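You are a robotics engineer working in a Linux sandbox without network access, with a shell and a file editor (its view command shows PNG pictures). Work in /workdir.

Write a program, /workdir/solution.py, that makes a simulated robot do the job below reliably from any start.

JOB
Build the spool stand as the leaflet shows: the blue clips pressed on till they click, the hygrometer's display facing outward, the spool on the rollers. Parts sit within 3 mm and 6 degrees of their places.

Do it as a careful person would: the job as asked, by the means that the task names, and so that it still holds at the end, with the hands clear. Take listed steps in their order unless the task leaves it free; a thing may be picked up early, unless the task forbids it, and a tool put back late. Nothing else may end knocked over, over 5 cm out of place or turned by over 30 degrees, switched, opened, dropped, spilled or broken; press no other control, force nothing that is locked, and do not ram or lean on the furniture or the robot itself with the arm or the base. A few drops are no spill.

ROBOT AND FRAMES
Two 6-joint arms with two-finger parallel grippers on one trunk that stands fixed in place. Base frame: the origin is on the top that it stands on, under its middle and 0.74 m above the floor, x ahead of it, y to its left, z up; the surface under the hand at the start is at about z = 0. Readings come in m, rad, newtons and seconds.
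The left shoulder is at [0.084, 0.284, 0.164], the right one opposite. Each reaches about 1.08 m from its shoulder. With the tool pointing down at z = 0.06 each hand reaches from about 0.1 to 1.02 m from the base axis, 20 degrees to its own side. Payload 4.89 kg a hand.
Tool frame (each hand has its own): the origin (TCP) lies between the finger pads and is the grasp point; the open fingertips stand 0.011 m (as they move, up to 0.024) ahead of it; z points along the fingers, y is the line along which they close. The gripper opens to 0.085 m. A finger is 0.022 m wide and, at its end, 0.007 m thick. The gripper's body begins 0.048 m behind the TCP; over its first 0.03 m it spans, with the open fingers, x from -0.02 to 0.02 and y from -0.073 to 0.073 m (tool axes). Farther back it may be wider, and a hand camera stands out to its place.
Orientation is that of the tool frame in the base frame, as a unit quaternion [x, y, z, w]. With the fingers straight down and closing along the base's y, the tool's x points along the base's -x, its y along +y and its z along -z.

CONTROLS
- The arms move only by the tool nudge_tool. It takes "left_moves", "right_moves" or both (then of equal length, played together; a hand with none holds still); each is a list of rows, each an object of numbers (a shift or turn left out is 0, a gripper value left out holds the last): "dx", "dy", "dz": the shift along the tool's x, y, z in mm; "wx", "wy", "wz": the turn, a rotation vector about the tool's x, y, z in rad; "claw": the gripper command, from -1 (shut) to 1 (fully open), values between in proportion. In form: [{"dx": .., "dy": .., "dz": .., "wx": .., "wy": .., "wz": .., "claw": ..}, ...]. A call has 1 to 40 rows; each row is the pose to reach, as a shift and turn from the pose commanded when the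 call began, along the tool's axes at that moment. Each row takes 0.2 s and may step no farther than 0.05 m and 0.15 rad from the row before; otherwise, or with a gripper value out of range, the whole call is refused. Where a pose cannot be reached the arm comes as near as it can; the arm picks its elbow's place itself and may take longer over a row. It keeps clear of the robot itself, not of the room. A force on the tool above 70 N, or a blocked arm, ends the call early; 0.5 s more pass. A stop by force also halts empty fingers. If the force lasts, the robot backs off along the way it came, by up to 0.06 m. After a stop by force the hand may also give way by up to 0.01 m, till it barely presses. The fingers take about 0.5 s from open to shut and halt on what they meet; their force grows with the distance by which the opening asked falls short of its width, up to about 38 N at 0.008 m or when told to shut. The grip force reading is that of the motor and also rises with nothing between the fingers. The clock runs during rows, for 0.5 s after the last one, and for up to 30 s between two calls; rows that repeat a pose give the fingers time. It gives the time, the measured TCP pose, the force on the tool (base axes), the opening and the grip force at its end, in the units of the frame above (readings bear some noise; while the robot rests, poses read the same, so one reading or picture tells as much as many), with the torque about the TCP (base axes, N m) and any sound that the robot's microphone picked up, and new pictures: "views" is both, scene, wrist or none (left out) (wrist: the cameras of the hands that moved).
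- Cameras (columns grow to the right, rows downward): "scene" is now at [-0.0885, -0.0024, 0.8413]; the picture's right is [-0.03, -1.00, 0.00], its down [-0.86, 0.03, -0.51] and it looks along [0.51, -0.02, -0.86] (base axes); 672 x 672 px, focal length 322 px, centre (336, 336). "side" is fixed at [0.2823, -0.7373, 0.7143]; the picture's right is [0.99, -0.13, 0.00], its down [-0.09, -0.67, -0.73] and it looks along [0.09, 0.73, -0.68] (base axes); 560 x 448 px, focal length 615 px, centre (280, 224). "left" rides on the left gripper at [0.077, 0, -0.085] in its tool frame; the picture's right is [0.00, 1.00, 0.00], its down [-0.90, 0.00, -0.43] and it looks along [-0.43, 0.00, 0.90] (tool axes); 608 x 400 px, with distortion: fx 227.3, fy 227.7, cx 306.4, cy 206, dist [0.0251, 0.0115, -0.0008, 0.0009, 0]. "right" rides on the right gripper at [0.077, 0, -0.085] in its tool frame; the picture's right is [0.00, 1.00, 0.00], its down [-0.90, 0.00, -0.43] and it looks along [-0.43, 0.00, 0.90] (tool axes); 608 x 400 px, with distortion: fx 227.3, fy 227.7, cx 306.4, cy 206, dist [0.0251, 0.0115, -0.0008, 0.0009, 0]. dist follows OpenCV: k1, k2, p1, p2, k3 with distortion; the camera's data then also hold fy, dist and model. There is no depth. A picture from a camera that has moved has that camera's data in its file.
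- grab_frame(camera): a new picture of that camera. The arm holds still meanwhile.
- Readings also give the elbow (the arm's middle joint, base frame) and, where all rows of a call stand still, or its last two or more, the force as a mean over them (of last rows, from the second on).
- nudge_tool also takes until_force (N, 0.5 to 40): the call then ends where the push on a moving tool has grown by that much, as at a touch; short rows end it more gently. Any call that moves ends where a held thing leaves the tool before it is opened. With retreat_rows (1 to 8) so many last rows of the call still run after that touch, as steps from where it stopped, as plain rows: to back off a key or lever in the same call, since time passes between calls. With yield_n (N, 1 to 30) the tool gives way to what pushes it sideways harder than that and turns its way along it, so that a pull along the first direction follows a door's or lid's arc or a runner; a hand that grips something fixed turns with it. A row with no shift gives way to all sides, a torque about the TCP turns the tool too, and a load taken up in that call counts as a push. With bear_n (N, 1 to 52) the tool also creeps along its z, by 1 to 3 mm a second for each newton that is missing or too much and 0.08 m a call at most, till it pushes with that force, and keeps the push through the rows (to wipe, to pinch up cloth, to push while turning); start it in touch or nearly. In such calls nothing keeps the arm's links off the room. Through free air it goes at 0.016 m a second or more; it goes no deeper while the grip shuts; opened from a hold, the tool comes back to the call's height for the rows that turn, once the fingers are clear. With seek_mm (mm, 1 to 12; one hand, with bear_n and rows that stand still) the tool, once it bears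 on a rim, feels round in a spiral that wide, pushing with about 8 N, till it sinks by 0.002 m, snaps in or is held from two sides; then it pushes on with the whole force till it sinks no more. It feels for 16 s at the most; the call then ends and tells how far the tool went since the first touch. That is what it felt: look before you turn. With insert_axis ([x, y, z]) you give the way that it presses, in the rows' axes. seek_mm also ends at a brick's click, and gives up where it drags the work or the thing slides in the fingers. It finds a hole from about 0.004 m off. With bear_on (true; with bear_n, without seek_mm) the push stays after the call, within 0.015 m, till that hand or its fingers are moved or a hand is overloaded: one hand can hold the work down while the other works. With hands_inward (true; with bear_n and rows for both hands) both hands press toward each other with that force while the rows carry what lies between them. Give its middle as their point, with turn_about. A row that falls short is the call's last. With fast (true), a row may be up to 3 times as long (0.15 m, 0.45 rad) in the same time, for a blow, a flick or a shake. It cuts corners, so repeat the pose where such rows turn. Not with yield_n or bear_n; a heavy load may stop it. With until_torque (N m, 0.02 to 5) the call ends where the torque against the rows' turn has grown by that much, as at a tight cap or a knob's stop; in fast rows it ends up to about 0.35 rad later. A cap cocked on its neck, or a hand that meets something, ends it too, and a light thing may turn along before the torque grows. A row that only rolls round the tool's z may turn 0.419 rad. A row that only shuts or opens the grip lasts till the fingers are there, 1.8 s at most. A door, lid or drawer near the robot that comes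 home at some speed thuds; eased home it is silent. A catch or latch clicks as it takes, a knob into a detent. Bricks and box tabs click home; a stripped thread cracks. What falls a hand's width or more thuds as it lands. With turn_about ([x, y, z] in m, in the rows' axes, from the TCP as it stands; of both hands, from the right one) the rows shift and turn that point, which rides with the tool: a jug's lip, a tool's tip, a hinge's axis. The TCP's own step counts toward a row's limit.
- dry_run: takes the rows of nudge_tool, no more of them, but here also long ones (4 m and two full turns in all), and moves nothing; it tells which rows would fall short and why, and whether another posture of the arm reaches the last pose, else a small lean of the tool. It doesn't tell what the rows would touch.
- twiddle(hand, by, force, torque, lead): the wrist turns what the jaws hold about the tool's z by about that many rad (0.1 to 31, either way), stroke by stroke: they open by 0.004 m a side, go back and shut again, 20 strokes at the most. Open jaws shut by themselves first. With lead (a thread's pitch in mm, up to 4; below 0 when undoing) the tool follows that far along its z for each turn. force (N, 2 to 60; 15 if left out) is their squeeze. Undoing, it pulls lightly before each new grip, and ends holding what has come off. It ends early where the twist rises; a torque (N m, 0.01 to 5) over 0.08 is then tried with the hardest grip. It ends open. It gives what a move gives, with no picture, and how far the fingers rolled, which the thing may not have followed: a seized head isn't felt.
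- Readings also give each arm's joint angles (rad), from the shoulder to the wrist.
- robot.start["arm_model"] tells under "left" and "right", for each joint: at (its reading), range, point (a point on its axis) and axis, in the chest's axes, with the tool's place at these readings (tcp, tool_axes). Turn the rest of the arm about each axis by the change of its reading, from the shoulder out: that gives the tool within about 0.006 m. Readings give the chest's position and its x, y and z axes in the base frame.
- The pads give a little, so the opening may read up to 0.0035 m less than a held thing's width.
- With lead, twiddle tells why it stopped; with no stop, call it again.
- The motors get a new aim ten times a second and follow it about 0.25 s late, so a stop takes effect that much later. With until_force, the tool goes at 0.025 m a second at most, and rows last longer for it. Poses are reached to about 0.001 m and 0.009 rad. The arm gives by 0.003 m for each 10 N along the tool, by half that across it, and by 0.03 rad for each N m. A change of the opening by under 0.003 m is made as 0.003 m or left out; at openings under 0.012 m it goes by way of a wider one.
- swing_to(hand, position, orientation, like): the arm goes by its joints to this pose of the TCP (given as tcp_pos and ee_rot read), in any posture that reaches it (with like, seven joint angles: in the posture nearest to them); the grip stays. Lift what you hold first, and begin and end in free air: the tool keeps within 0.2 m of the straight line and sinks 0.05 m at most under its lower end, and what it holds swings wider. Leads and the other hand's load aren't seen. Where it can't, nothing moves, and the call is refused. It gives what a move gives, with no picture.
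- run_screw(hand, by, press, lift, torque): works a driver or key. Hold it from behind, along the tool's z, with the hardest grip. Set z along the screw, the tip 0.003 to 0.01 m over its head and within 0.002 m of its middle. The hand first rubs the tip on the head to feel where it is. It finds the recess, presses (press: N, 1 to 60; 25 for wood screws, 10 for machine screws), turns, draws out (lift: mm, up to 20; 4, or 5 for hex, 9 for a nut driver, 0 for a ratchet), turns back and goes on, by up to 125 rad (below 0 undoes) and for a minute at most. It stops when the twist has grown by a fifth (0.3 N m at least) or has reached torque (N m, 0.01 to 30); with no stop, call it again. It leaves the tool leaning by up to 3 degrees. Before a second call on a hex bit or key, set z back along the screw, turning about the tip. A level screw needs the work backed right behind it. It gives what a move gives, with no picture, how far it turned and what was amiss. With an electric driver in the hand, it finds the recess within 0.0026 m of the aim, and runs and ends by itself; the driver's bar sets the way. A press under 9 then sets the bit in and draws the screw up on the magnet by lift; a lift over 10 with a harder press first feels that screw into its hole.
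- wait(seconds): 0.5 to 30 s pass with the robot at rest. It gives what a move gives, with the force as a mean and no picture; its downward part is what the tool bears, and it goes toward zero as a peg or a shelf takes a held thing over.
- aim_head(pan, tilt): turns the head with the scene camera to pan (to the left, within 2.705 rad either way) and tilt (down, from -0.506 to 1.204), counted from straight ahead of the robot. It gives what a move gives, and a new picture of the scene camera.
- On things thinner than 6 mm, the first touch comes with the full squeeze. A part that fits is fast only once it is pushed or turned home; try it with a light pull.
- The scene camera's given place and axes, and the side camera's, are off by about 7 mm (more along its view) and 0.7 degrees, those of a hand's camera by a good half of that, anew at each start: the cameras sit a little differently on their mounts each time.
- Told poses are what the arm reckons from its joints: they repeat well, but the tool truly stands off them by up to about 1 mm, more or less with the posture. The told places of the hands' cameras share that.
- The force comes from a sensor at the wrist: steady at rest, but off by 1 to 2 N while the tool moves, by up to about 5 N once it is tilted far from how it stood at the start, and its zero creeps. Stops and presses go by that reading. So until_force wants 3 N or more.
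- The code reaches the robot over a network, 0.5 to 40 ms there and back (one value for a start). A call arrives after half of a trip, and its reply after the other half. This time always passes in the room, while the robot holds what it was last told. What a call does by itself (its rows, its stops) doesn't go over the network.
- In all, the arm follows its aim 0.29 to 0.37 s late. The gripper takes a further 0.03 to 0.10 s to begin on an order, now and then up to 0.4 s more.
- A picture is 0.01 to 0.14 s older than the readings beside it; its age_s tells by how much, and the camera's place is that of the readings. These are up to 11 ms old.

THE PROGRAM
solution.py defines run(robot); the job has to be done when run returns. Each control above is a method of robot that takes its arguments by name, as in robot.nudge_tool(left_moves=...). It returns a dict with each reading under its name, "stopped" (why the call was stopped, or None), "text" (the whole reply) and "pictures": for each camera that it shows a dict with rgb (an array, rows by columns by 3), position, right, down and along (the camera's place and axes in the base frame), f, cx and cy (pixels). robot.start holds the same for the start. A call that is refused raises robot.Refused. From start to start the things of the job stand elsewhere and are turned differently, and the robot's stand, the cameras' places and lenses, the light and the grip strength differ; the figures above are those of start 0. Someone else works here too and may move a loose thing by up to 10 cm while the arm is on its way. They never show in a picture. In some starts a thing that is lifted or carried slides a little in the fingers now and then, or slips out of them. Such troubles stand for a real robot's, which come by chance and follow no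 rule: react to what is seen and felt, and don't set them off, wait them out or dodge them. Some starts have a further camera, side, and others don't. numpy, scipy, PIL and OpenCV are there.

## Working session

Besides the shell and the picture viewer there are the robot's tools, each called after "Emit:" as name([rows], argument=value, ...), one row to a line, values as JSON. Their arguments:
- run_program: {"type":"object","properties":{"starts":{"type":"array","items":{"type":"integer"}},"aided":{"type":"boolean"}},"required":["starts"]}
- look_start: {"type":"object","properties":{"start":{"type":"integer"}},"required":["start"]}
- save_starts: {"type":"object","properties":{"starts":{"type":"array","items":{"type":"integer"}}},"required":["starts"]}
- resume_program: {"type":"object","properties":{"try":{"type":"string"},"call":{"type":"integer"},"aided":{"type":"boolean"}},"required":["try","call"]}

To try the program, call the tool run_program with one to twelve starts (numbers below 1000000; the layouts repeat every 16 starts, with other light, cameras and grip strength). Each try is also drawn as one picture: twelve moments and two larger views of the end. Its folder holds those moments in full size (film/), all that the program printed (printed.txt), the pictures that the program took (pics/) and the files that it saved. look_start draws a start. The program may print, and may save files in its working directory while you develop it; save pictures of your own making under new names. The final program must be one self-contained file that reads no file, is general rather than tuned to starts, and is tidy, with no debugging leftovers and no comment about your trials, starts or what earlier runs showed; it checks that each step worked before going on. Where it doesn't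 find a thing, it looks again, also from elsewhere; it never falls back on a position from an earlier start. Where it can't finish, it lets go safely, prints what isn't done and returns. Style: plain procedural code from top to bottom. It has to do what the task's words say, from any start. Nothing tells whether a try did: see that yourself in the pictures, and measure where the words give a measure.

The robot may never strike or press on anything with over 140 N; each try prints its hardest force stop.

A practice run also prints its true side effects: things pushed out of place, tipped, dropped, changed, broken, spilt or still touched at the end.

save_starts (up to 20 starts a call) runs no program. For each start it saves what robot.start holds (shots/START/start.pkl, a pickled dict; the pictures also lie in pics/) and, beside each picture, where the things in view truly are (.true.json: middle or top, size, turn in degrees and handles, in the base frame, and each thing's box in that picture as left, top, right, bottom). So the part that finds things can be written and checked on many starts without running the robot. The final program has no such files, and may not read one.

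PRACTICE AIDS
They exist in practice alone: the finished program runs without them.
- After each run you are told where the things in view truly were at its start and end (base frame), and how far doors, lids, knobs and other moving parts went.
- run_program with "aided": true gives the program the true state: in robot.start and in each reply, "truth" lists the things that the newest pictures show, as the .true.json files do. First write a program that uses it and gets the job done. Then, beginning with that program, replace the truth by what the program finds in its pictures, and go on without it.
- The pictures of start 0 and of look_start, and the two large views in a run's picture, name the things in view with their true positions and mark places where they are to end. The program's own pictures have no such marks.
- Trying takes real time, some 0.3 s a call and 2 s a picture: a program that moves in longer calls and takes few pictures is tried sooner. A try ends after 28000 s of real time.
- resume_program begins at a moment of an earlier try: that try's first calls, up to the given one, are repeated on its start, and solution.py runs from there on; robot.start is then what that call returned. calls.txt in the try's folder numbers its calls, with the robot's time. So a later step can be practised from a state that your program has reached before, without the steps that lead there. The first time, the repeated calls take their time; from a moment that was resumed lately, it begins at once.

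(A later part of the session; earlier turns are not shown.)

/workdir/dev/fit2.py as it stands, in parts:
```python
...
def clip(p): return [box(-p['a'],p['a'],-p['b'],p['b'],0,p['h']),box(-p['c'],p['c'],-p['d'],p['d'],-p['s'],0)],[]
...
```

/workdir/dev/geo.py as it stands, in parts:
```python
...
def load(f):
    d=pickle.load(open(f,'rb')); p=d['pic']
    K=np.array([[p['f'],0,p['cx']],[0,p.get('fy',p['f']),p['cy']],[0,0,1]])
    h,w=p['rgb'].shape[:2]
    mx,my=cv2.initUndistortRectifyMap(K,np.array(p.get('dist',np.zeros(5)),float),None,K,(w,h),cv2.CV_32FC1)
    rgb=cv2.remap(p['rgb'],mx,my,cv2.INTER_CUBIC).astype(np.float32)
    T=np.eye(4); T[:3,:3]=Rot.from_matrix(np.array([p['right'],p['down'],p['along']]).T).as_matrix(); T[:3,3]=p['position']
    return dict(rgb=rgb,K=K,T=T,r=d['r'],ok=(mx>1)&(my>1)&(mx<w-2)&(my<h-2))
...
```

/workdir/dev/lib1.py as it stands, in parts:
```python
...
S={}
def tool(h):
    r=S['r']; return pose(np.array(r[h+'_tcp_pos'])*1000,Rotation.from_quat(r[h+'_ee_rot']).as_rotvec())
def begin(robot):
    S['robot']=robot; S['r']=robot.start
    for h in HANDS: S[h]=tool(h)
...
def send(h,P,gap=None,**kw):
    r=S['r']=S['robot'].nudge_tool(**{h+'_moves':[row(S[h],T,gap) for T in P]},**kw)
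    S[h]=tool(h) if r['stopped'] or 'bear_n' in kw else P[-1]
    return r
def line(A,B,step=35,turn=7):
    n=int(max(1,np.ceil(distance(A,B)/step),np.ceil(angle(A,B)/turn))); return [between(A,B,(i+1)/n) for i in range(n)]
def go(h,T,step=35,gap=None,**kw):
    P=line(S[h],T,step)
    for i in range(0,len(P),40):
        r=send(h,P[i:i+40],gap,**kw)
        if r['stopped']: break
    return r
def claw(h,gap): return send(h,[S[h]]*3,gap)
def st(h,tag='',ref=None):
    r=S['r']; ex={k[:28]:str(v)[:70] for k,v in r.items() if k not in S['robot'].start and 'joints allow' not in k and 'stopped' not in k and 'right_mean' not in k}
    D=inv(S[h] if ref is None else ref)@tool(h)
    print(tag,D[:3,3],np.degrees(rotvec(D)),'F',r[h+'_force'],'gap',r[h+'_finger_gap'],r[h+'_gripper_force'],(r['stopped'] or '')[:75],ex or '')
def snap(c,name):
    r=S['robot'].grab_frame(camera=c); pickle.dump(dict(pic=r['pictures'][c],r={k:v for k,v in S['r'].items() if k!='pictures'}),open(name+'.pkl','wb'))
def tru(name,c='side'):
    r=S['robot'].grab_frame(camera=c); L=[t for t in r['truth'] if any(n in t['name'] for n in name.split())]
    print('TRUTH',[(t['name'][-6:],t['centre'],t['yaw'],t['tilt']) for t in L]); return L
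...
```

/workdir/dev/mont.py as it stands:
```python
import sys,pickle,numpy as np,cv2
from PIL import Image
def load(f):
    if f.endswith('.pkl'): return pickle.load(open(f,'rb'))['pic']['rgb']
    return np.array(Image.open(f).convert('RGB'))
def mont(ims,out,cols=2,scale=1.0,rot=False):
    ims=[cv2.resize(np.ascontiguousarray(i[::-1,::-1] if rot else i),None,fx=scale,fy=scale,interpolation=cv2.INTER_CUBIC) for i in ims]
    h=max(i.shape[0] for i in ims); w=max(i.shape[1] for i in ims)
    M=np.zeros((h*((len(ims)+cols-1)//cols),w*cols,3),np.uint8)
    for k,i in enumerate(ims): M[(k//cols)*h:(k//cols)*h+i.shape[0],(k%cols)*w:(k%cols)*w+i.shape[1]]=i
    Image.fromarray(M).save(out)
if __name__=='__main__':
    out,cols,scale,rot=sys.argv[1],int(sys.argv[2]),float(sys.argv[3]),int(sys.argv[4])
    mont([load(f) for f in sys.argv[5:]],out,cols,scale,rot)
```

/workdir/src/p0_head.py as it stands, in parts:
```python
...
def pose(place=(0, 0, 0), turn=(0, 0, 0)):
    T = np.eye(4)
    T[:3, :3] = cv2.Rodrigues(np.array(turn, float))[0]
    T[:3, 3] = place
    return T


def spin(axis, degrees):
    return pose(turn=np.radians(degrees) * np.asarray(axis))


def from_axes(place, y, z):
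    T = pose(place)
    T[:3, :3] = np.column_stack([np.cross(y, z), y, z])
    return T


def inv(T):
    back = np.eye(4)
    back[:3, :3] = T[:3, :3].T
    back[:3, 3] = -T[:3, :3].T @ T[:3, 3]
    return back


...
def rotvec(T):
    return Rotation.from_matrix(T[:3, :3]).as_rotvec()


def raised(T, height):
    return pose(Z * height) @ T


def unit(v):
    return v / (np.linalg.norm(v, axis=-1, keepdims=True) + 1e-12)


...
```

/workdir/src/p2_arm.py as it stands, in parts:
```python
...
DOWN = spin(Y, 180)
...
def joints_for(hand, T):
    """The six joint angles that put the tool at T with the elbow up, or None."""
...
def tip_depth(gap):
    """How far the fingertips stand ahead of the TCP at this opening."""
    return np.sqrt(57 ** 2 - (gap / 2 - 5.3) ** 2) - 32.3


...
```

Emit:
run_program(starts=[0], aided=true)

```text
start 0: the program ran to its end; ended at 107 s after 44 calls; force stops 0; side effects: none; picture: runs/009_start0/film.png
truly, at the start (base frame, m): stand base middle [0.436, -0.057, 0.008], turned 91.0 degrees; orange side frame middle [0.417, 0.205, 0.033], turned -90.0 degrees; white roller middle [0.347, 0.244, 0.026], turned -90.0 degrees; orange side frame middle [0.463, 0.205, 0.033], turned -90.0 degrees; white roller middle [0.347, 0.164, 0.026], turned -90.0 degrees; green desiccant pod middle [0.288, -0.234, 0.022], turned -89.0 degrees; black hygrometer middle [0.484, -0.22, 0.019], turned -113.0 degrees; yellow filament eye middle [0.194, -0.305, 0.04], turned -119.0 degrees; small sample spool middle [0.432, -0.335, 0.084], turned -93.0 degrees; blue axle clip middle [0.298, 0.396, 0.006], turned 85.0 degrees; blue axle clip middle [0.398, 0.372, 0.006], turned -22.0 degrees; blue axle clip middle [0.261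, -0.024, 0.006], turned 116.0 degrees; blue axle clip middle [0.526, 0.273, 0.006], turned -144.0 degrees; leaflet middle [0.645, 0.013, 0.133], turned -88.0 degrees; spool rest middle [0.432, -0.333, 0.01], turned -93.0 degrees; parts board middle [0.365, 0.205, 0.009], turned -90.0 degrees
truly, at the end (base frame, m): stand base middle [0.435, -0.054, 0.008], turned 90.0 degrees; orange side frame middle [0.4, -0.054, 0.033], turned -90.0 degrees; white roller middle [0.436, -0.014, 0.049], turned -91.0 degrees; orange side frame middle [0.471, -0.056, 0.038], turned -90.0 degrees; white roller middle [0.437, -0.096, 0.042], turned -93.0 degrees; green desiccant pod middle [0.288, -0.234, 0.022], turned -89.0 degrees; black hygrometer middle [0.484, -0.22, 0.019], turned -113.0 degrees; yellow filament eye middle [0.194, -0.305, 0.04], turned -119.0 degrees; small sample spool middle [0.432, -0.335, 0.084], turned -93.0 degrees; blue axle clip middle [0.298, 0.396, 0.006], turned 85.0 degrees; blue axle clip middle [0.398, 0.372, 0.006], turned -22.0 degrees; blue axle clip middle [0.261, -0.024, 0.006], turned 116.0 degrees; blue axle clip middle [0.526, 0.273, 0.006], turned -144.0 degrees; leaflet middle [0.645, 0.013, 0.133], turned -88.0 degrees; parts board middle [0.365, 0.204, 0.009], turned -90.0 degrees; spool rest middle [0.432, -0.333, 0.01], turned -93.0 degrees
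2.0] gap 0.0079 38.5  
near [ -0.3   -0.11 -12.01] [ 0.16  0.   -0.05] F [0.3, -1.0, -1.1] gap 0.0079 37.9  
seek [ 2.32 -0.86  1.79] [ 0.25 -0.4   0.27] F [-5.0, -4.8, 8.1] gap 0.0079 37.6  {'left_mean force': '[-0.82, -0.59, 6.41]', 'the left tool went since the': '[-0.0014, 0.0029, -0.0014]'}
TRUTH [('d base', [0.435, -0.055, 0.008], 91.0, 0), (' frame', [0.401, -0.055, 0.033], -89.0, 0), (' frame', [0.463, 0.205, 0.033], -90.0, 0)]
above [ 2.4  -0.5   1.29] [-0.32  0.16 -0.16] F [0.2, -1.0, -0.9] gap 0.0256 0.0  
grip [ 1.7  -0.5   1.79] [-0.24  0.41 -0.16] F [0.3, -0.6, -0.9] gap 0.0079 37.6  {'left_mean force': '[0.23, -0.65, -0.56]'}
over [1.21 0.43 3.29] [-0.25  0.4  -0.05] F [0.6, -0.3, -0.7] gap 0.0079 37.5  
near [ 1.69  1.34 -8.41] [-0.25  0.4  -0.05] F [0.4, -0.4, -0.8] gap 0.0079 38.0  
seek [ 1.84 -1.06 -2.31] [-0.07 -1.05  1.89] F [-1.1, -0.2, 8.4] gap 0.0079 38.0  {'left_mean force': '[-0.2, -0.11, 6.76]', 'the left tool went since the': '[-0.0028, 0.0003, -0.0058]'}
TRUTH [('d base', [0.435, -0.054, 0.008], 90.0, 0), (' frame', [0.401, -0.054, 0.033], -90.0, 0), (' frame', [0.469, -0.056, 0.038], -91.0, 5)]
above [ 2.3  -1.    3.01] [-0.11 -0.   -0.46] F [0.1, -1.0, -0.3] gap 0.0396 0.1  
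grip [ 1.7  -0.8   1.71] [-0.23 -0.   -0.46] F [-0.2, 0.3, 0.0] gap 0.02 38.0  {'left_mean force': '[0.04, -0.03, -0.15]'}
over [-0.54 -0.26  2.11] [-0.34  0.11 -0.3 ] F [0.1, -0.4, -0.7] gap 0.0196 37.9  
near [ -1.65   0.02 -22.39] [-0.11 -0.69 -0.52] F [-0.3, 1.5, 10.1] gap 0.0196 37.5  
down [-0.95  0.04 -0.79] [ 0.   -0.23 -0.52] F [0.5, -0.1, -1.4] gap 0.0193 37.5 stopped in row 12 (left hand): the force on the tool changed by as much as  
TRUTH [('d base', [0.435, -0.054, 0.008], 90.0, 0), ('roller', [0.347, 0.243, 0.026], -90.0, 90), ('roller', [0.437, -0.096, 0.042], -93.0, 124)]
above [ 0.5  -0.5  -0.49] [-0.11  0.34 -0.11] F [0.6, -0.2, -0.1] gap 0.0403 0.1  
grip [ 0.5  -0.4  -1.09] [-0.11  0.34 -0.  ] F [0.4, -0.8, 0.2] gap 0.0196 38.0  {'left_mean force': '[0.56, -0.5, 0.02]'}
over [ 0.05 -0.13  0.51] [-0.23  0.11 -0.07] F [0.1, -1.2, -0.4] gap 0.0196 37.9  
near [ -0.15  -0.24 -19.89] [-0.23  0.11 -0.07] F [-0.9, 0.0, -0.1] gap 0.0196 37.6  
down [ 0.23  0.87 -7.59] [-0.23  0.23  0.05] F [0.4, 0.6, 0.7] gap 0.0196 38.2 stopped in row 9 (left hand): the force on the tool changed by as much as w 
TRUTH [('d base', [0.435, -0.054, 0.008], 90.0, 0), ('roller', [0.436, -0.014, 0.049], -91.0, 92), ('roller', [0.437, -0.096, 0.042], -93.0, 124)]
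```

```bash
cd /workdir; cat >> dev/lib1.py <<'E'
TICK=np.radians(0.5)
def steps(h,moves,**kw):
    P=[]; T=S[h]
    for d,w in moves: T=T@pose(d,w); P.append(T)
    return send(h,P,**kw)
def whole(v,s=1.0): return np.round(np.asarray(v)/s)*s
def across(v):
    return whole(unit(np.cross(v,np.eye(3)[np.argmin(abs(v))]))*8*TICK,TICK)
def trim(h,T):
    O=np.zeros(3); E=inv(tool(h))@T; w=whole(rotvec(E),TICK); rest=rotvec(inv(pose(turn=w))@E); moves=[(O,w)]
    if np.linalg.norm(rest)>0.001:
        a=across(rest); b=whole(np.cross(rest,a)/(a@a),TICK); moves+=[(O,a),(O,b),(O,-a),(O,-b)]
    for m in moves: E=inv(pose(*m))@E
    d=whole(E[:3,3]); rest=E[:3,3]-d; a=across(rest); e=whole(np.cross(rest,a)/(a@a))
    moves+=[(d,O),(O,a),(e,O),(O,-a),(-e,O)]
    return steps(h,moves)
E
cat > dev/e8.py <<'E'
def run(robot):
    begin(robot); h='left'; rng=np.random.default_rng(0)
    for i in range(12):
        T=pose((350,250,200)+rng.uniform(-50,50,3))@spin(Z,rng.uniform(-60,60))@spin(Y,[0,40][i%2])@DOWN
        go(h,T); out=[]
        for k in range(3):
            D=inv(T)@tool(h); out.append(str(np.r_[D[:3,3],1000*rotvec(D)].round(1)))
            if k<2: trim(h,T)
        steps(h,[(np.array([0,0,60])/3,(0,0,0))]*3); D=inv(T@pose((0,0,60)))@tool(h)
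        print(*out,D[:3,3].round(1))
        S[h]=S[h]
E
cat src/p0_head.py src/p2_arm.py dev/lib1.py dev/e8.py > solution.py
```

```text
(no output)
```

Emit:
run_program(starts=[0])

```text
start 0: the program ran to its end; ended at 106 s after 48 calls; force stops 0; side effects: none; picture: runs/010_start0/film.png
truly, at the start (base frame, m): stand base middle [0.436, -0.057, 0.008], turned 91.0 degrees; orange side frame middle [0.417, 0.205, 0.033], turned -90.0 degrees; white roller middle [0.347, 0.244, 0.026], turned -90.0 degrees; orange side frame middle [0.463, 0.205, 0.033], turned -90.0 degrees; white roller middle [0.347, 0.164, 0.026], turned -90.0 degrees; green desiccant pod middle [0.288, -0.234, 0.022], turned -89.0 degrees; black hygrometer middle [0.484, -0.22, 0.019], turned -113.0 degrees; yellow filament eye middle [0.194, -0.305, 0.04], turned -119.0 degrees; small sample spool middle [0.432, -0.335, 0.084], turned -93.0 degrees; blue axle clip middle [0.298, 0.396, 0.006], turned 85.0 degrees; blue axle clip middle [0.398, 0.372, 0.006], turned -22.0 degrees; blue axle clip middle [0.261, -0.024, 0.006], turned 116.0 degrees; blue axle clip middle [0.526, 0.273, 0.006], turned -144.0 degrees; leaflet middle [0.645, 0.013, 0.133], turned -88.0 degrees; spool rest middle [0.432, -0.333, 0.01], turned -93.0 degrees; parts board middle [0.365, 0.205, 0.009], turned -90.0 degrees
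truly, at the end (base frame, m): stand base middle [0.436, -0.057, 0.008], turned 91.0 degrees; orange side frame middle [0.417, 0.205, 0.033], turned -90.0 degrees; white roller middle [0.347, 0.244, 0.026], turned -90.0 degrees; orange side frame middle [0.463, 0.205, 0.033], turned -90.0 degrees; white roller middle [0.347, 0.164, 0.026], turned -90.0 degrees; green desiccant pod middle [0.288, -0.234, 0.022], turned -89.0 degrees; black hygrometer middle [0.484, -0.22, 0.019], turned -113.0 degrees; yellow filament eye middle [0.194, -0.305, 0.04], turned -119.0 degrees; small sample spool middle [0.432, -0.335, 0.084], turned -93.0 degrees; blue axle clip middle [0.298, 0.396, 0.006], turned 85.0 degrees; blue axle clip middle [0.398, 0.372, 0.006], turned -22.0 degrees; blue axle clip middle [0.261, -0.024, 0.006], turned 116.0 degrees; blue axle clip middle [0.526, 0.273, 0.006], turned -144.0 degrees; parts board middle [0.365, 0.205, 0.009], turned -90.0 degrees; leaflet middle [0.645, 0.013, 0.133], turned -88.0 degrees; spool rest middle [0.432, -0.333, 0.01], turned -93.0 degrees
[ 0.2 -0.3 -0.1  0.   0.  -3.8] [ 0.1 -0.2 -0.3  2.1  8.   2.4] [ 0.   0.2 -0.  -0.2 -4.5  2.4] [-0.3  0.7  0.6]
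[-0.2 -0.  -0.2  1.3 -0.3 -0. ] [ 0.3  0.1  0.3 -3.7  3.2 -0.3] [ 0.3 -0.1 -0.4  6.5 -3.3 -0.2] [-0.2  0.3 -0.1]
[-0.1 -0.6  0.2  3.5 -2.   3. ] [-0.1  0.5 -0.5 -1.  -1.7  1.3] [-0.1 -0.   0.8 -1.7  1.  -5.9] [ 0.9 -0.1  0.1]
[ 0.1 -0.2 -0.3 -1.  -1.   1.5] [ 0.4 -0.1  0.  -2.   2.7 -4.9] [-0.2  0.3  1.1  4.3 -2.9  3.4] [-0.2  0.1  0.9]
[ 0.5 -0.3 -0.8  4.3  3.7 -1.8] [ 0.1  0.5  0.6 -4.3 -3.7  2.2] [-0.7  0.2  0.6  0.3  4.  -3.8] [-0.7 -0.1 -0. ]
[ 0.3  0.  -0.6 -3.4 -2.4  1.6] [-0.2  0.   1.   5.4  5.4 -2.2] [-0.1  0.6 -0.1 -2.1 -2.6 -2.1] [ 0.7  0.3 -0.2]
[-0.4 -0.5 -0.6  1.8  1.  -1.7] [ 0.3  0.5  0.5 -2.5 -3.7  3.7] [ 0.3  0.7 -0.3  1.8  1.  -0.7] [0.3 0.2 0.3]
[ 0.1  0.2  0.3  4.2 -1.8  3.6] [-0.3 -0.4 -0.2 -5.   5.3 -4. ] [ 0.5  0.8 -0.2 -0.5  0.8 -0.2] [ 0.5  0.6 -0.1]
[-0.  -0.4  0.   2.4  1.6 -3. ] [-0.2  0.6  0.3 -0.4 -2.   3.2] [-0.  -0.6 -0.6 -4.3 -1.2 -3. ] [ 0.5 -0.8 -0.6]
[ 0.3 -0.5 -0.3 -2.1 -4.7  2.3] [-0.4  0.   0.1  1.8  6.3 -4. ] [0.1 0.3 0.3 2.4 1.  4.3] [0.2 0.5 0.1]
[-0.1 -0.4 -0.1  4.3  1.3 -1.9] [-0.1  0.4  0.4  0.3  2.   2.3] [-0.4  0.3  0.3 -2.6 -3.6  2.3] [-0.1  0.2 -0.1]
[ 0.1 -0.6 -0.4  4.5 -0.  -0.7] [-1.   0.6  0.4 -4.4  5.9  4.2] [ 1.2 -0.2  0.   3.5 -7.  -7.1] [0.6 0.3 0.3]
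```

```bash
cd /workdir; python3 - <<'E'
import pickle,numpy as np
from scipy.spatial.transform import Rotation as R
L=pickle.load(open('runs/007_start0/log.pkl','rb'))
last=None;line=''
for k,s,p,q,j in L:
    p=np.round(np.array(p)*1000,1); w=np.round((R.from_quat(q)*R.from_euler('y',180,degrees=True).inv()).as_rotvec()*1000).astype(int)
    if (k,s)!=last: print(line); line=f'{k} {s}: '; last=(k,s); prev=None
    cur=f'{p[0]},{p[1]},{p[2]}'+(f'/{w[0]},{w[1]},{w[2]}' if k[0]!='d' else '')
    line+=('. ' if cur==prev else cur+' '); prev=cur
print(line)
E
```

```text
dy 0.2: 429.8,0.8,199.9 429.8,0.8,199.8 . . . . . 430.1,1.9,200.0 430.1,1.9,199.9 . . . 430.0,2.9,199.8 430.0,2.9,199.7 
dy -0.2: 430.0,2.9,199.7 . 430.0,2.8,199.7 430.0,1.8,199.6 430.0,1.8,199.7 . . . 429.9,0.8,199.8 429.9,0.8,199.9 . . . 429.8,-0.2,199.6 
dx 0.2: 429.8,-0.2,199.6 . . . 428.6,-0.2,199.8 428.6,-0.2,199.7 . . . 427.7,-0.3,199.8 427.7,-0.3,199.7 427.7,-0.3,199.8 427.7,-0.2,199.8 427.7,-0.3,199.8 
dx -0.2: 427.7,-0.2,199.8 . . 427.7,-0.3,199.8 . . 428.9,-0.4,199.6 . . . . 429.8,-0.2,200.7 . . 
dz 0.3: 429.8,-0.5,199.6 429.8,-0.4,199.7 . 429.8,-0.1,198.6 . . . 429.6,-0.3,197.3 429.6,-0.2,197.4 . 429.9,-0.3,196.5 429.9,-0.3,196.6 . . 
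wz 0.001: 429.9,-0.3,196.6/0,0,-2 429.9,-0.3,196.6/0,2,-2 429.8,-0.3,196.6/0,2,-2 429.9,-0.3,196.6/0,0,-2 . . 429.9,-0.3,196.6/0,2,-2 429.8,-0.3,195.6/0,2,-10 . . . . . . . 429.7,-0.3,196.5/0,0,-20 
wz -0.001: 429.7,-0.3,196.5/0,2,-20 . 429.7,-0.3,196.5/0,2,-10 . . . . . . . 429.7,-0.3,196.4/0,2,-2 . . . . . 
wx 0.001: 429.7,-0.3,196.4/0,2,-2 . . . 429.7,-0.2,196.5/-8,2,-2 429.7,-0.2,196.4/-8,2,-2 . . . . . . . 429.8,-0.1,196.5/-18,2,-2 
wy 0.001: 429.7,-0.1,196.4/-18,2,-2 . . . . . 429.8,-0.1,196.3/-18,10,-2 429.8,-0.1,196.4/-18,10,-2 . . . . . . 
rnd 0: 429.8,-0.2,196.3/-18,14,0 430.2,0.2,196.0/-14,14,0 429.8,0.1,196.4/-18,16,-2 429.5,0.0,196.2/-16,18,0 429.9,0.2,196.0/-18,18,0 430.0,0.1,196.0/-16,16,2 430.0,0.3,195.7/-18,16,2 429.8,-0.2,195.7/-20,18,0 429.9,-0.2,195.8/-14,18,2 429.4,-0.0,195.9/-14,12,0 430.2,0.1,195.3/-12,16,4 430.5,0.2,196.1/-10,16,4 430.1,0.4,195.7/-12,16,2 430.1,0.1,195.7/-12,18,2 430.0,0.3,196.1/-16,14,0 430.1,0.2,195.8/-14,18,-4 430.1,0.4,196.5/-18,14,-2 430.1,-0.1,196.6/-16,14,-4 429.8,-0.2,196.3/-16,14,-4 429.8,0.3,196.3/-12,12,2 429.5,0.3,196.1/-12,12,2 430.3,0.1,196.1/-14,14,2 429.9,-0.6,196.4/-20,18,2 430.2,0.7,195.9/-18,16,2 429.9,0.1,196.2/-10,16,-2 429.8,-0.1,196.0/-14,16,6 429.7,0.2,196.3/-14,10,6 429.9,0.3,196.0/-14,12,0 430.0,0.2,195.6/-14,18,-2 429.7,0.3,195.8/-16,10,-4 
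```

```bash
cd /workdir; python3 - <<'E'
s=open('dev/lib1.py').read()
s=s[:s.index('TICK=')]
s=s.replace("""    S[h]=tool(h) if r['stopped'] or 'bear_n' in kw else P[-1]
""","""    S[h]=tool(h) if r['stopped'] or 'bear_n' in kw else P[-1]
    if np.linalg.norm(r[h+'_force'])<2.5:
        E=inv(tool(h))@S[h]; S[h]=tool(h)@pose(E[:3,3].clip(-.55,.55),rotvec(E).clip(-.005,.005))
""")
s+='''
def peck(h,P,G,depth,tag=''):
    for k in range(20):
        off=0.42*np.sqrt(k)*np.array([np.cos(2.4*k),np.sin(2.4*k),0]); T=P@pose(off)@G
        go(h,raised(T,depth+2.5),15); send(h,[S[h],raised(T,depth+2)]); a=(inv(P)@tool(h)@inv(G))
        send(h,[raised(T,z) for z in np.arange(depth+1.5,-2,-0.7)],until_force=3.5)
        b=inv(P)@tool(h)@inv(G); print(tag,k,off[:2],a[:3,3],np.degrees(rotvec(a))[2].round(2),'->',b[:3,3],np.degrees(rotvec(b)),S['r'][h+'_force'])
        if b[2,3]<depth*0.3: return
'''
open('dev/lib1.py','w').write(s)
E
cat > dev/e7.py <<'E'
def run(robot):
    begin(robot); h='left'
    go('right',pose((350,-600,350))@DOWN)
    B=pose((435.9,-57.16,-1))@spin(Z,91.08)
    G=pose((0,0,20+tip_depth(8)))@spin(Z,0)@DOWN
    for x,y in((416.8,34),(462.8,-34)):
        F=pose((x,204.3,5))@spin(Z,-90+0.0); P=B@pose((0,y,6))@spin(Z,180)
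        go(h,raised(F@G,80),gap=26); go(h,F@G,15); claw(h,0); g=inv(F)@tool(h); G2=pose((g[0,3],0,g[2,3]))@DOWN; go(h,raised(F@G,90),15); go(h,raised(P@G,80))
        peck(h,P,G2,10,'frame'); claw(h,22); go(h,raised(S[h],90)); tru('base frame')
    G=pose((0,0,tip_depth(20)-8))@spin(Z,90)@DOWN
    for y,x in((164,-40),(244,40)):
        F=pose((347,y-0.5,25))@spin(Z,-90); P=B@pose((x,0,48.1))@spin(Z,180)
        go(h,raised(F@G,120),gap=40); go(h,F@G,15); claw(h,0); go(h,raised(F@G,110),15); go(h,raised(P@G,80)); snap(h,f'roll{x}')
        peck(h,P,G,15,'roll'); claw(h,32); go(h,raised(S[h],90)); tru('base roller')
    snap(h,'done')
E
cat src/p0_head.py src/p2_arm.py dev/lib1.py dev/e7.py > solution.py
```

```text
(no output)
```

Emit:
run_program(starts=[0], aided=true)

```text
start 0: the program ran to its end; ended at 90 s after 48 calls; force stops 0; side effects: none; picture: runs/011_start0/film.png
truly, at the start (base frame, m): stand base middle [0.436, -0.057, 0.008], turned 91.0 degrees; orange side frame middle [0.417, 0.205, 0.033], turned -90.0 degrees; white roller middle [0.347, 0.244, 0.026], turned -90.0 degrees; orange side frame middle [0.463, 0.205, 0.033], turned -90.0 degrees; white roller middle [0.347, 0.164, 0.026], turned -90.0 degrees; green desiccant pod middle [0.288, -0.234, 0.022], turned -89.0 degrees; black hygrometer middle [0.484, -0.22, 0.019], turned -113.0 degrees; yellow filament eye middle [0.194, -0.305, 0.04], turned -119.0 degrees; small sample spool middle [0.432, -0.335, 0.084], turned -93.0 degrees; blue axle clip middle [0.298, 0.396, 0.006], turned 85.0 degrees; blue axle clip middle [0.398, 0.372, 0.006], turned -22.0 degrees; blue axle clip middle [0.261, -0.024, 0.006], turned 116.0 degrees; blue axle clip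 middle [0.526, 0.273, 0.006], turned -144.0 degrees; leaflet middle [0.645, 0.013, 0.133], turned -88.0 degrees; spool rest middle [0.432, -0.333, 0.01], turned -93.0 degrees; parts board middle [0.365, 0.205, 0.009], turned -90.0 degrees
truly, at the end (base frame, m): stand base middle [0.436, -0.057, 0.008], turned 91.0 degrees; orange side frame middle [0.402, -0.057, 0.033], turned -89.0 degrees; white roller middle [0.436, -0.017, 0.048], turned -89.0 degrees; orange side frame middle [0.47, -0.056, 0.033], turned -89.0 degrees; white roller middle [0.437, -0.097, 0.048], turned -89.0 degrees; green desiccant pod middle [0.288, -0.234, 0.022], turned -89.0 degrees; black hygrometer middle [0.484, -0.22, 0.019], turned -113.0 degrees; yellow filament eye middle [0.194, -0.305, 0.04], turned -119.0 degrees; small sample spool middle [0.432, -0.335, 0.084], turned -93.0 degrees; blue axle clip middle [0.298, 0.396, 0.006], turned 85.0 degrees; blue axle clip middle [0.398, 0.372, 0.006], turned -22.0 degrees; blue axle clip middle [0.261, -0.024, 0.006], turned 116.0 degrees; blue axle clip middle [0.526, 0.273, 0.006], turned -144.0 degrees; leaflet middle [0.645, 0.013, 0.133], turned -88.0 degrees; parts board middle [0.365, 0.204, 0.009], turned -90.0 degrees; spool rest middle [0.432, -0.333, 0.01], turned -93.0 degrees
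frame 0 [0. 0.] [-0.23  0.36 12.7 ] 0.05 -> [ 0.26  0.15 -0.2 ] [ 0.08 -0.08  0.05] [0.4, 0.0, -0.6]
TRUTH [('d base', [0.436, -0.057, 0.008], 91.0, 0), (' frame', [0.402, -0.057, 0.033], -89.0, 0), (' frame', [0.463, 0.205, 0.033], -90.0, 0)]
frame 0 [0. 0.] [-0.11  0.38 12.1 ] -0.11 -> [-0.08  0.34 -0.4 ] [-0.08  0.08 -0.11] [0.5, -0.7, 0.3]
TRUTH [('d base', [0.436, -0.057, 0.008], 91.0, 0), (' frame', [0.402, -0.057, 0.033], -89.0, 0), (' frame', [0.47, -0.056, 0.033], -89.0, 0)]
roll 0 [0. 0.] [-0.14  0.42 16.79] -0.05 -> [-0.15  0.35 -0.41] [ 0.   -0.   -0.05] [-0.4, -0.4, 2.3]
TRUTH [('d base', [0.436, -0.057, 0.008], 91.0, 0), ('roller', [0.347, 0.244, 0.026], -90.0, 90), ('roller', [0.437, -0.097, 0.048], -89.0, 90)]
roll 0 [0. 0.] [ 0.17  0.45 16.89] -0.05 -> [-0.03  0.02 -0.11] [-0.12 -0.11 -0.05] [-0.7, -0.1, 1.5]
TRUTH [('d base', [0.436, -0.057, 0.008], 91.0, 0), ('roller', [0.436, -0.017, 0.048], -89.0, 90), ('roller', [0.437, -0.097, 0.048], -89.0, 90)]
```

```bash
cd /workdir/dev; python3 fit2.py | cut -c1-260; cd ..; cat > dev/e9.py <<'E'
def clipgrip(lean):
    a=np.radians(lean); z=-np.array([0,np.cos(a),np.sin(a)])   # clip y is up while it lies
    x=np.array([0,np.sin(a),-np.cos(a)])
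    tip=np.array([0,-6+1.2,8.0])+11*x   # low corner of the pad
    return from_axes(tip-z*tip_depth(22),np.cross(z,x),z)
def run(robot):
    begin(robot); h='left'
    B=pose((435.9,-57.16,-1))@spin(Z,91.08)
    F=pose((398,372,5))@spin(Z,-22)@pose((0,2.5,0))@spin(X,90); G=clipgrip(50); print(G)
    print(joints_for(h,F@G))
    go(h,raised(F@G,150),gap=36); go(h,raised(F@G,30)); snap(h,'c0'); go(h,F@G,8); st(h,'at'); claw(h,0); st(h,'grip'); snap(h,'c1')
    go(h,raised(F@G,150),15); snap(h,'c2'); tru('clip')
    P=B@pose((40,34,60)); print(joints_for(h,P@G))
    go(h,raised(P@G,90)); go(h,raised(P@G,15),15); snap(h,'c3'); tru('clip')
    for z in (9,7,6,5,4,3,2,1,0):
        go(h,raised(P@G,z)); send(h,[S[h]]*2); b=inv(P)@tool(h)@inv(G); print(z,b[:3,3],S['r'][h+'_force']); st(h)
        if S['r'][h+'_force'][2]>6: break
    snap(h,'c4'); tru('clip')
    claw(h,34); go(h,S[h]@pose((0,0,-40)),10); snap(h,'c5'); tru('clip')
    T=P@pose((0,0,12+tip_depth(0)))@DOWN
    go(h,raised(S[h],30)); go(h,raised(T,40),gap=0); go(h,raised(T,9),10)
    for z in np.arange(7,-16,-1.5):
        go(h,raised(T,z)); st(h,f'press {z}',T)
        if S['r'][h+'_force'][2]>50: break
    go(h,raised(T,60)); tru('clip base'); claw(h,85); snap(h,'c6')
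E
cat src/p0_head.py src/p2_arm.py dev/lib1.py dev/e9.py > solution.py
```

```text
med 0.25 n 4668 T [416.6  204.31   4.86] [ -1.01   0.18 -90.14] {'zb': 38.86, 'ze': 49.35, 'xe': 53.24, 'c': 40.21, 'w1': 7.17, 'w2': 7.25, 'z2': 48.03, 'w3': 4.19, 'z3': 44.76, 'w4': 4.36, 'xd': 16.21, 'xi': 26.95}
med 0.23 n 2233 T [347.22 243.45  25.19] [  0.    -0.4  -90.09] {'r': 10.2, 'R': 11.9, 'a': 25.12, 'b': 29.02, 'l': 37.3, 'q': 3.57}
med 0.255 n 2177 T [346.97 163.15  25.09] [ -0.     1.75 -90.1 ] {'r': 10.21, 'R': 11.85, 'a': 25.06, 'b': 28.97, 'l': 37.17, 'q': 3.47}
med 0.239 n 654 T [399.36 373.83   5.2 ] [ 90.25  -0.09 -21.95] {'a': 10.79, 'b': 5.45, 'h': 11.63, 'c': 6.91, 'd': 3.23, 's': 6.81}
med 0.168 n 1718 T [ 288.32 -234.21   -0.26] [ -0.13  -0.13 -89.58] {'a': 13.83, 'b': 25.76, 'h': 43.15}
med 0.182 n 967 T [ 483.9  -220.38   -0.49] [   0.46    0.19 -112.78] {'a': 23.75, 'b': 6.91, 'h': 36.84}
med 0.173 n 2308 T [ 432.22 -335.44   83.03] [ -0.22   3.71 -93.43] {'a': 18.74, 'r': 57.72, 'r1': 55.63, 'r2': 38.23, 'r3': 26.24}
med 0.215 n 1260 T [ 193.52 -305.12    4.22] [  -0.2     0.58 -118.74] {'h': 57.06, 'r': 9.59, 'w': 5.83, 'zc': 58.51}
med 0.153 n 1384 T [365.07 204.14  -2.44] [ -0.02  -0.03 -90.1 ] {'a': 102.2, 'b': 116.03, 'h': 16.12}
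```

```bash
cd /workdir; sed -i 's/F=pose((398,372,5))@spin(Z,-22)@pose((0,2.5,0))@spin(X,90)/F=pose((399.2,374,5))@spin(Z,-22)@spin(X,90)/' dev/e9.py; cat src/p0_head.py src/p2_arm.py dev/lib1.py dev/e9.py > solution.py
```

```text
(no output)
```

Emit:
resume_program(try="011_start0", call=48, aided=true)

```text
start 0: the program crashed; ended at 90 s after 0 calls; force stops 0; side effects: none; picture: runs/012_start0/film.png
truly, at the start (base frame, m): stand base middle [0.436, -0.057, 0.008], turned 91.0 degrees; orange side frame middle [0.417, 0.205, 0.033], turned -90.0 degrees; white roller middle [0.347, 0.244, 0.026], turned -90.0 degrees; orange side frame middle [0.463, 0.205, 0.033], turned -90.0 degrees; white roller middle [0.347, 0.164, 0.026], turned -90.0 degrees; green desiccant pod middle [0.288, -0.234, 0.022], turned -89.0 degrees; black hygrometer middle [0.484, -0.22, 0.019], turned -113.0 degrees; yellow filament eye middle [0.194, -0.305, 0.04], turned -119.0 degrees; small sample spool middle [0.432, -0.335, 0.084], turned -93.0 degrees; blue axle clip middle [0.298, 0.396, 0.006], turned 85.0 degrees; blue axle clip middle [0.398, 0.372, 0.006], turned -22.0 degrees; blue axle clip middle [0.261, -0.024, 0.006], turned 116.0 degrees; blue axle clip middle [0.526, 0.273, 0.006], turned -144.0 degrees; leaflet middle [0.645, 0.013, 0.133], turned -88.0 degrees; spool rest middle [0.432, -0.333, 0.01], turned -93.0 degrees; parts board middle [0.365, 0.205, 0.009], turned -90.0 degrees
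truly, at the end (base frame, m): stand base middle [0.436, -0.057, 0.008], turned 91.0 degrees; orange side frame middle [0.402, -0.057, 0.033], turned -89.0 degrees; white roller middle [0.436, -0.017, 0.048], turned -89.0 degrees; orange side frame middle [0.47, -0.056, 0.033], turned -89.0 degrees; white roller middle [0.437, -0.097, 0.048], turned -89.0 degrees; green desiccant pod middle [0.288, -0.234, 0.022], turned -89.0 degrees; black hygrometer middle [0.484, -0.22, 0.019], turned -113.0 degrees; yellow filament eye middle [0.194, -0.305, 0.04], turned -119.0 degrees; small sample spool middle [0.432, -0.335, 0.084], turned -93.0 degrees; blue axle clip middle [0.298, 0.396, 0.006], turned 85.0 degrees; blue axle clip middle [0.398, 0.372, 0.006], turned -22.0 degrees; blue axle clip middle [0.261, -0.024, 0.006], turned 116.0 degrees; blue axle clip middle [0.526, 0.273, 0.006], turned -144.0 degrees; leaflet middle [0.645, 0.013, 0.133], turned -88.0 degrees; parts board middle [0.365, 0.204, 0.009], turned -90.0 degrees; spool rest middle [0.432, -0.333, 0.01], turned -93.0 degrees
[[ 0.    1.   -0.    0.  ]
 [ 0.77 -0.   -0.64 19.32]
 [-0.64  0.   -0.77 19.63]
 [ 0.    0.    0.    1.  ]]
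Traceback (most recent call last):
  File "solution.py", line 246, in run
    print(joints_for(h,F@G))
          ~~~~~~~~~~^^^^^^^
  File "solution.py", line 99, in joints_for
    wrist = T[:3, 3] - TOOL_LENGTH * T[:3, 2] - STATE["foot", hand]
                                                ~~~~~^^^^^^^^^^^^^^
KeyError: ('foot', 'left')
```

```bash
cd /workdir; sed -i 's/print(joints_for(h,F@G))/pass/; s/; print(joints_for(h,P@G))//; s/; print(G)//' dev/e9.py; cat src/p0_head.py src/p2_arm.py dev/lib1.py dev/e9.py > solution.py
```

```text
(no output)
```

Emit:
resume_program(try="011_start0", call=48, aided=true)

```text
start 0: the program ran to its end; ended at 149 s after 60 calls; force stops 0; side effects: none; picture: runs/013_start0/film.png
truly, at the start (base frame, m): stand base middle [0.436, -0.057, 0.008], turned 91.0 degrees; orange side frame middle [0.417, 0.205, 0.033], turned -90.0 degrees; white roller middle [0.347, 0.244, 0.026], turned -90.0 degrees; orange side frame middle [0.463, 0.205, 0.033], turned -90.0 degrees; white roller middle [0.347, 0.164, 0.026], turned -90.0 degrees; green desiccant pod middle [0.288, -0.234, 0.022], turned -89.0 degrees; black hygrometer middle [0.484, -0.22, 0.019], turned -113.0 degrees; yellow filament eye middle [0.194, -0.305, 0.04], turned -119.0 degrees; small sample spool middle [0.432, -0.335, 0.084], turned -93.0 degrees; blue axle clip middle [0.298, 0.396, 0.006], turned 85.0 degrees; blue axle clip middle [0.398, 0.372, 0.006], turned -22.0 degrees; blue axle clip middle [0.261, -0.024, 0.006], turned 116.0 degrees; blue axle clip middle [0.526, 0.273, 0.006], turned -144.0 degrees; leaflet middle [0.645, 0.013, 0.133], turned -88.0 degrees; spool rest middle [0.432, -0.333, 0.01], turned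 -93.0 degrees; parts board middle [0.365, 0.205, 0.009], turned -90.0 degrees
truly, at the end (base frame, m): stand base middle [0.436, -0.057, 0.008], turned 91.0 degrees; orange side frame middle [0.402, -0.058, 0.033], turned -89.0 degrees; white roller middle [0.436, -0.017, 0.048], turned -89.0 degrees; orange side frame middle [0.47, -0.056, 0.033], turned -89.0 degrees; white roller middle [0.438, -0.097, 0.048], turned -89.0 degrees; green desiccant pod middle [0.288, -0.234, 0.022], turned -89.0 degrees; black hygrometer middle [0.484, -0.22, 0.019], turned -113.0 degrees; yellow filament eye middle [0.194, -0.305, 0.04], turned -119.0 degrees; small sample spool middle [0.432, -0.335, 0.084], turned -93.0 degrees; blue axle clip middle [0.298, 0.396, 0.006], turned 85.0 degrees; blue axle clip middle [0.401, -0.018, 0.063], turned 91.0 degrees; blue axle clip middle [0.261, -0.024, 0.006], turned 116.0 degrees; blue axle clip middle [0.526, 0.273, 0.006], turned -144.0 degrees; leaflet middle [0.645, 0.013, 0.133], turned -88.0 degrees; parts board middle [0.365, 0.204, 0.009], turned -90.0 degrees; spool rest middle [0.432, -0.333, 0.01], turned -93.0 degrees
.66, 0.82]'}
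2 [-0.02 -0.63  4.04] [-1.6, -2.4, 2.7]
 [-1.56 -0.04 -1.13] [-0.05 -0.5   0.12] F [-1.6, -2.4, 2.7] gap 0.022 38.0  {'left_mean force': '[-1.66, -2.32, 2.75]'}
1 [ 0.01 -0.5   3.9 ] [-1.8, -1.8, 5.6]
 [-2.06 -0.03 -1.89] [-0.09 -0.39  0.01] F [-1.8, -1.8, 5.6] gap 0.022 38.0  {'left_mean force': '[-1.69, -1.75, 5.48]'}
0 [ 0.01 -0.53  3.84] [-1.9, -1.2, 7.7]
 [-2.64 -0.03 -2.58] [-0.09 -0.5   0.01] F [-1.9, -1.2, 7.7] gap 0.022 37.7  {'left_mean force': '[-1.71, -1.34, 7.4]'}
TRUTH [('e clip', [0.298, 0.396, 0.006], 85.0, 90), ('e clip', [0.402, -0.018, 0.064], 91.0, 1), ('e clip', [0.261, -0.024, 0.006], 116.0, 90), ('e clip', [0.526, 0.273, 0.006], -144.0, 90)]
TRUTH [('e clip', [0.298, 0.396, 0.006], 85.0, 90), ('e clip', [0.402, -0.018, 0.064], 91.0, 0), ('e clip', [0.261, -0.024, 0.006], 116.0, 90), ('e clip', [0.526, 0.273, 0.006], -144.0, 90)]
press 7.0 [ 0.7  -0.43 -7.15] [ 0.33 -0.16 -0.13] F [0.7, -0.3, -0.8] gap 0.0 30.6  
press 5.5 [-0.7  -0.56 -6.15] [ 0.32  0.   -0.13] F [0.8, -0.9, -0.6] gap 0.0 30.6  
press 4.0 [-0.4  -0.46 -4.15] [ 0.33 -0.16 -0.13] F [0.0, -0.1, -0.7] gap 0.0 30.8  
press 2.5 [-0.4  -0.46 -2.15] [-0.24 -0.08 -0.05] F [0.0, -0.3, -1.3] gap 0.0 30.2  
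press 1.0 [-0.6  -0.46 -1.25] [-0.24 -0.08 -0.05] F [0.0, -0.2, -0.1] gap 0.0 28.1  
press -0.5 [-0.5  -0.66 -1.05] [-0.24 -0.08 -0.05] F [0.0, 0.3, 3.7] gap 0.0 28.0  
press -2.0 [-0.39 -1.16 -1.05] [-0.08 -0.08 -0.05] F [-0.3, 1.0, 6.3] gap 0.0 27.7  
press -3.5 [-0.39 -0.76 -0.95] [-0.08 -0.08 -0.05] F [0.1, 1.5, 8.3] gap 0.0 28.2  
press -5.0 [-0.38 -1.56 -0.75] [-0.08 -0.08 -0.05] F [-0.4, 2.1, 13.1] gap 0.0 27.5  
press -6.5 [-0.38 -1.56 -0.65] [ 0.   -0.16 -0.05] F [-0.1, 2.4, 15.4] gap 0.0 27.4  
press -8.0 [-0.68 -1.66  0.35] [ 0.   -0.16 -0.05] F [-0.8, 4.5, 18.0] gap 0.0 28.1  {'heard': 'snap'}
press -9.5 [-0.47 -1.96  0.35] [ 0.17 -0.32 -0.05] F [-0.8, 6.9, 21.0] gap 0.0 27.4  
press -11.0 [-0.47 -2.16  0.45] [ 0.33 -0.32 -0.05] F [-2.1, 7.3, 25.3] gap 0.0 27.7  
press -12.5 [-0.57 -2.06  0.45] [ 0.41 -0.24 -0.05] F [-1.8, 5.7, 27.2] gap 0.0 27.5  
press -14.0 [-0.37 -2.06  0.55] [ 0.49 -0.32 -0.05] F [-1.8, 8.5, 30.0] gap 0.0 27.9  
press -15.5 [-0.47 -2.16  0.65] [ 0.49 -0.16 -0.05] F [-2.4, 6.9, 34.4] gap 0.0 28.1  
TRUTH [('d base', [0.436, -0.057, 0.008], 91.0, 0), ('e clip', [0.298, 0.396, 0.006], 85.0, 90), ('e clip', [0.401, -0.018, 0.063], 91.0, 0), ('e clip', [0.261, -0.024, 0.006], 116.0, 90), ('e clip', [0.526, 0.273, 0.006], -144.0, 90)]
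```

```bash
cd /workdir; d=$(ls -d runs/* | tail -1); cut -c1-330 $d/printed.txt | head -40;  python3 dev/mont.py pics/a.png 3 1 1 $d/c0.pkl $d/c1.pkl $d/c3.pkl $d/c4.pkl $d/c5.pkl $d/c6.pkl
```

```text
at [ 0.87 -1.01 -1.11] [ 0.06  0.3  -0.37] F [-1.3, -2.4, -0.5] gap 0.0364 0.0  
grip [ 0.96 -0.97 -1.31] [ 0.06  0.3  -0.37] F [-1.2, -2.4, 0.1] gap 0.022 37.7  {'left_mean force': '[-1.31, -2.5, 0.07]'}
TRUTH [('e clip', [0.298, 0.396, 0.006], 85.0, 90), ('e clip', [0.397, 0.372, 0.155], -22.0, 90), ('e clip', [0.261, -0.024, 0.006], 116.0, 90), ('e clip', [0.526, 0.273, 0.006], -144.0, 90)]
TRUTH [('e clip', [0.298, 0.396, 0.006], 85.0, 90), ('e clip', [0.402, -0.018, 0.075], 91.0, 1), ('e clip', [0.261, -0.024, 0.006], 116.0, 90), ('e clip', [0.526, 0.273, 0.006], -144.0, 90)]
9 [-0.08 -0.04  8.85] [0.1, -3.7, -1.4]
 [ 0.18 -0.13  0.15] [-0.12 -0.24  0.27] F [0.1, -3.7, -1.4] gap 0.022 37.8  {'left_mean force': '[0.05, -3.54, -1.39]'}
7 [ 0.12 -0.19  6.99] [-0.6, -3.4, -1.5]
 [0.03 0.07 0.14] [-0.12 -0.35  0.27] F [-0.6, -3.4, -1.5] gap 0.022 37.7  {'left_mean force': '[-0.82, -3.42, -1.48]'}
6 [ 0.21 -0.39  5.89] [-1.0, -3.8, -1.7]
 [-0.06  0.17  0.35] [-0.12 -0.35  0.27] F [-1.0, -3.8, -1.7] gap 0.022 37.2  {'left_mean force': '[-0.8, -3.63, -1.37]'}
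5 [0.02 0.02 4.79] [-0.1, -3.4, -1.3]
 [ 0.32 -0.03  0.17] [-0.12 -0.35  0.27] F [-0.1, -3.4, -1.3] gap 0.022 38.2  {'left_mean force': '[-0.31, -3.22, -1.47]'}
4 [0.22 0.21 3.99] [-0.6, -3.0, -0.1]
 [ 0.34  0.18 -0.11] [-0.12 -0.35  0.27] F [-0.6, -3.0, -0.1] gap 0.022 37.2  {'left_mean force': '[-0.61, -3.04, -0.19]'}
3 [ 0.08 -0.8   4.2 ] [-1.7, -2.6, 0.9]
 [-1.2   0.06 -0.39] [-0.05 -0.39  0.12] F [-1.7, -2.6, 0.9] gap 0.022 37.5  {'left_mean force': '[-1.47, -2.66, 0.82]'}
2 [-0.02 -0.63  4.04] [-1.6, -2.4, 2.7]
 [-1.56 -0.04 -1.13] [-0.05 -0.5   0.12] F [-1.6, -2.4, 2.7] gap 0.022 38.0  {'left_mean force': '[-1.66, -2.32, 2.75]'}
1 [ 0.01 -0.5   3.9 ] [-1.8, -1.8, 5.6]
 [-2.06 -0.03 -1.89] [-0.09 -0.39  0.01] F [-1.8, -1.8, 5.6] gap 0.022 38.0  {'left_mean force': '[-1.69, -1.75, 5.48]'}
0 [ 0.01 -0.53  3.84] [-1.9, -1.2, 7.7]
 [-2.64 -0.03 -2.58] [-0.09 -0.5   0.01] F [-1.9, -1.2, 7.7] gap 0.022 37.7  {'left_mean force': '[-1.71, -1.34, 7.4]'}
TRUTH [('e clip', [0.298, 0.396, 0.006], 85.0, 90), ('e clip', [0.402, -0.018, 0.064], 91.0, 1), ('e clip', [0.261, -0.024, 0.006], 116.0, 90), ('e clip', [0.526, 0.273, 0.006], -144.0, 90)]
TRUTH [('e clip', [0.298, 0.396, 0.006], 85.0, 90), ('e clip', [0.402, -0.018, 0.064], 91.0, 0), ('e clip', [0.261, -0.024, 0.006], 116.0, 90), ('e clip', [0.526, 0.273, 0.006], -144.0, 90)]
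press 7.0 [ 0.7  -0.43 -7.15] [ 0.33 -0.16 -0.13] F [0.7, -0.3, -0.8] gap 0.0 30.6  
press 5.5 [-0.7  -0.56 -6.15] [ 0.32  0.   -0.13] F [0.8, -0.9, -0.6] gap 0.0 30.6  
press 4.0 [-0.4  -0.46 -4.15] [ 0.33 -0.16 -0.13] F [0.0, -0.1, -0.7] gap 0.0 30.8  
press 2.5 [-0.4  -0.46 -2.15] [-0.24 -0.08 -0.05] F [0.0, -0.3, -1.3] gap 0.0 30.2  
press 1.0 [-0.6  -0.46 -1.25] [-0.24 -0.08 -0.05] F [0.0, -0.2, -0.1] gap 0.0 28.1  
press -0.5 [-0.5  -0.66 -1.05] [-0.24 -0.08 -0.05] F [0.0, 0.3, 3.7] gap 0.0 28.0  
press -2.0 [-0.39 -1.16 -1.05] [-0.08 -0.08 -0.05] F [-0.3, 1.0, 6.3] gap 0.0 27.7  
press -3.5 [-0.39 -0.76 -0.95] [-0.08 -0.08 -0.05] F [0.1, 1.5, 8.3] gap 0.0 28.2  
press -5.0 [-0.38 -1.56 -0.75] [-0.08 -0.08 -0.05] F [-0.4, 2.1, 13.1] gap 0.0 27.5  
press -6.5 [-0.38 -1.56 -0.65] [ 0.   -0.16 -0.05] F [-0.1, 2.4, 15.4] gap 0.0 27.4  
press -8.0 [-0.68 -1.66  0.35] [ 0.   -0.16 -0.05] F [-0.8, 4.5, 18.0] gap 0.0 28.1  {'heard': 'snap'}
press -9.5 [-0.47 -1.96  0.35] [ 0.17 -0.32 -0.05] F [-0.8, 6.9, 21.0] gap 0.0 27.4  
press -11.0 [-0.47 -2.16  0.45] [ 0.33 -0.32 -0.05] F [-2.1, 7.3, 25.3] gap 0.0 27.7  
press -12.5 [-0.57 -2.06  0.45] [ 0.41 -0.24 -0.05] F [-1.8, 5.7, 27.2] gap 0.0 27.5  
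press -14.0 [-0.37 -2.06  0.55] [ 0.49 -0.32 -0.05] F [-1.8, 8.5, 30.0] gap 0.0 27.9  
press -15.5 [-0.47 -2.16  0.65] [ 0.49 -0.16 -0.05] F [-2.4, 6.9, 34.4] gap 0.0 28.1  
```

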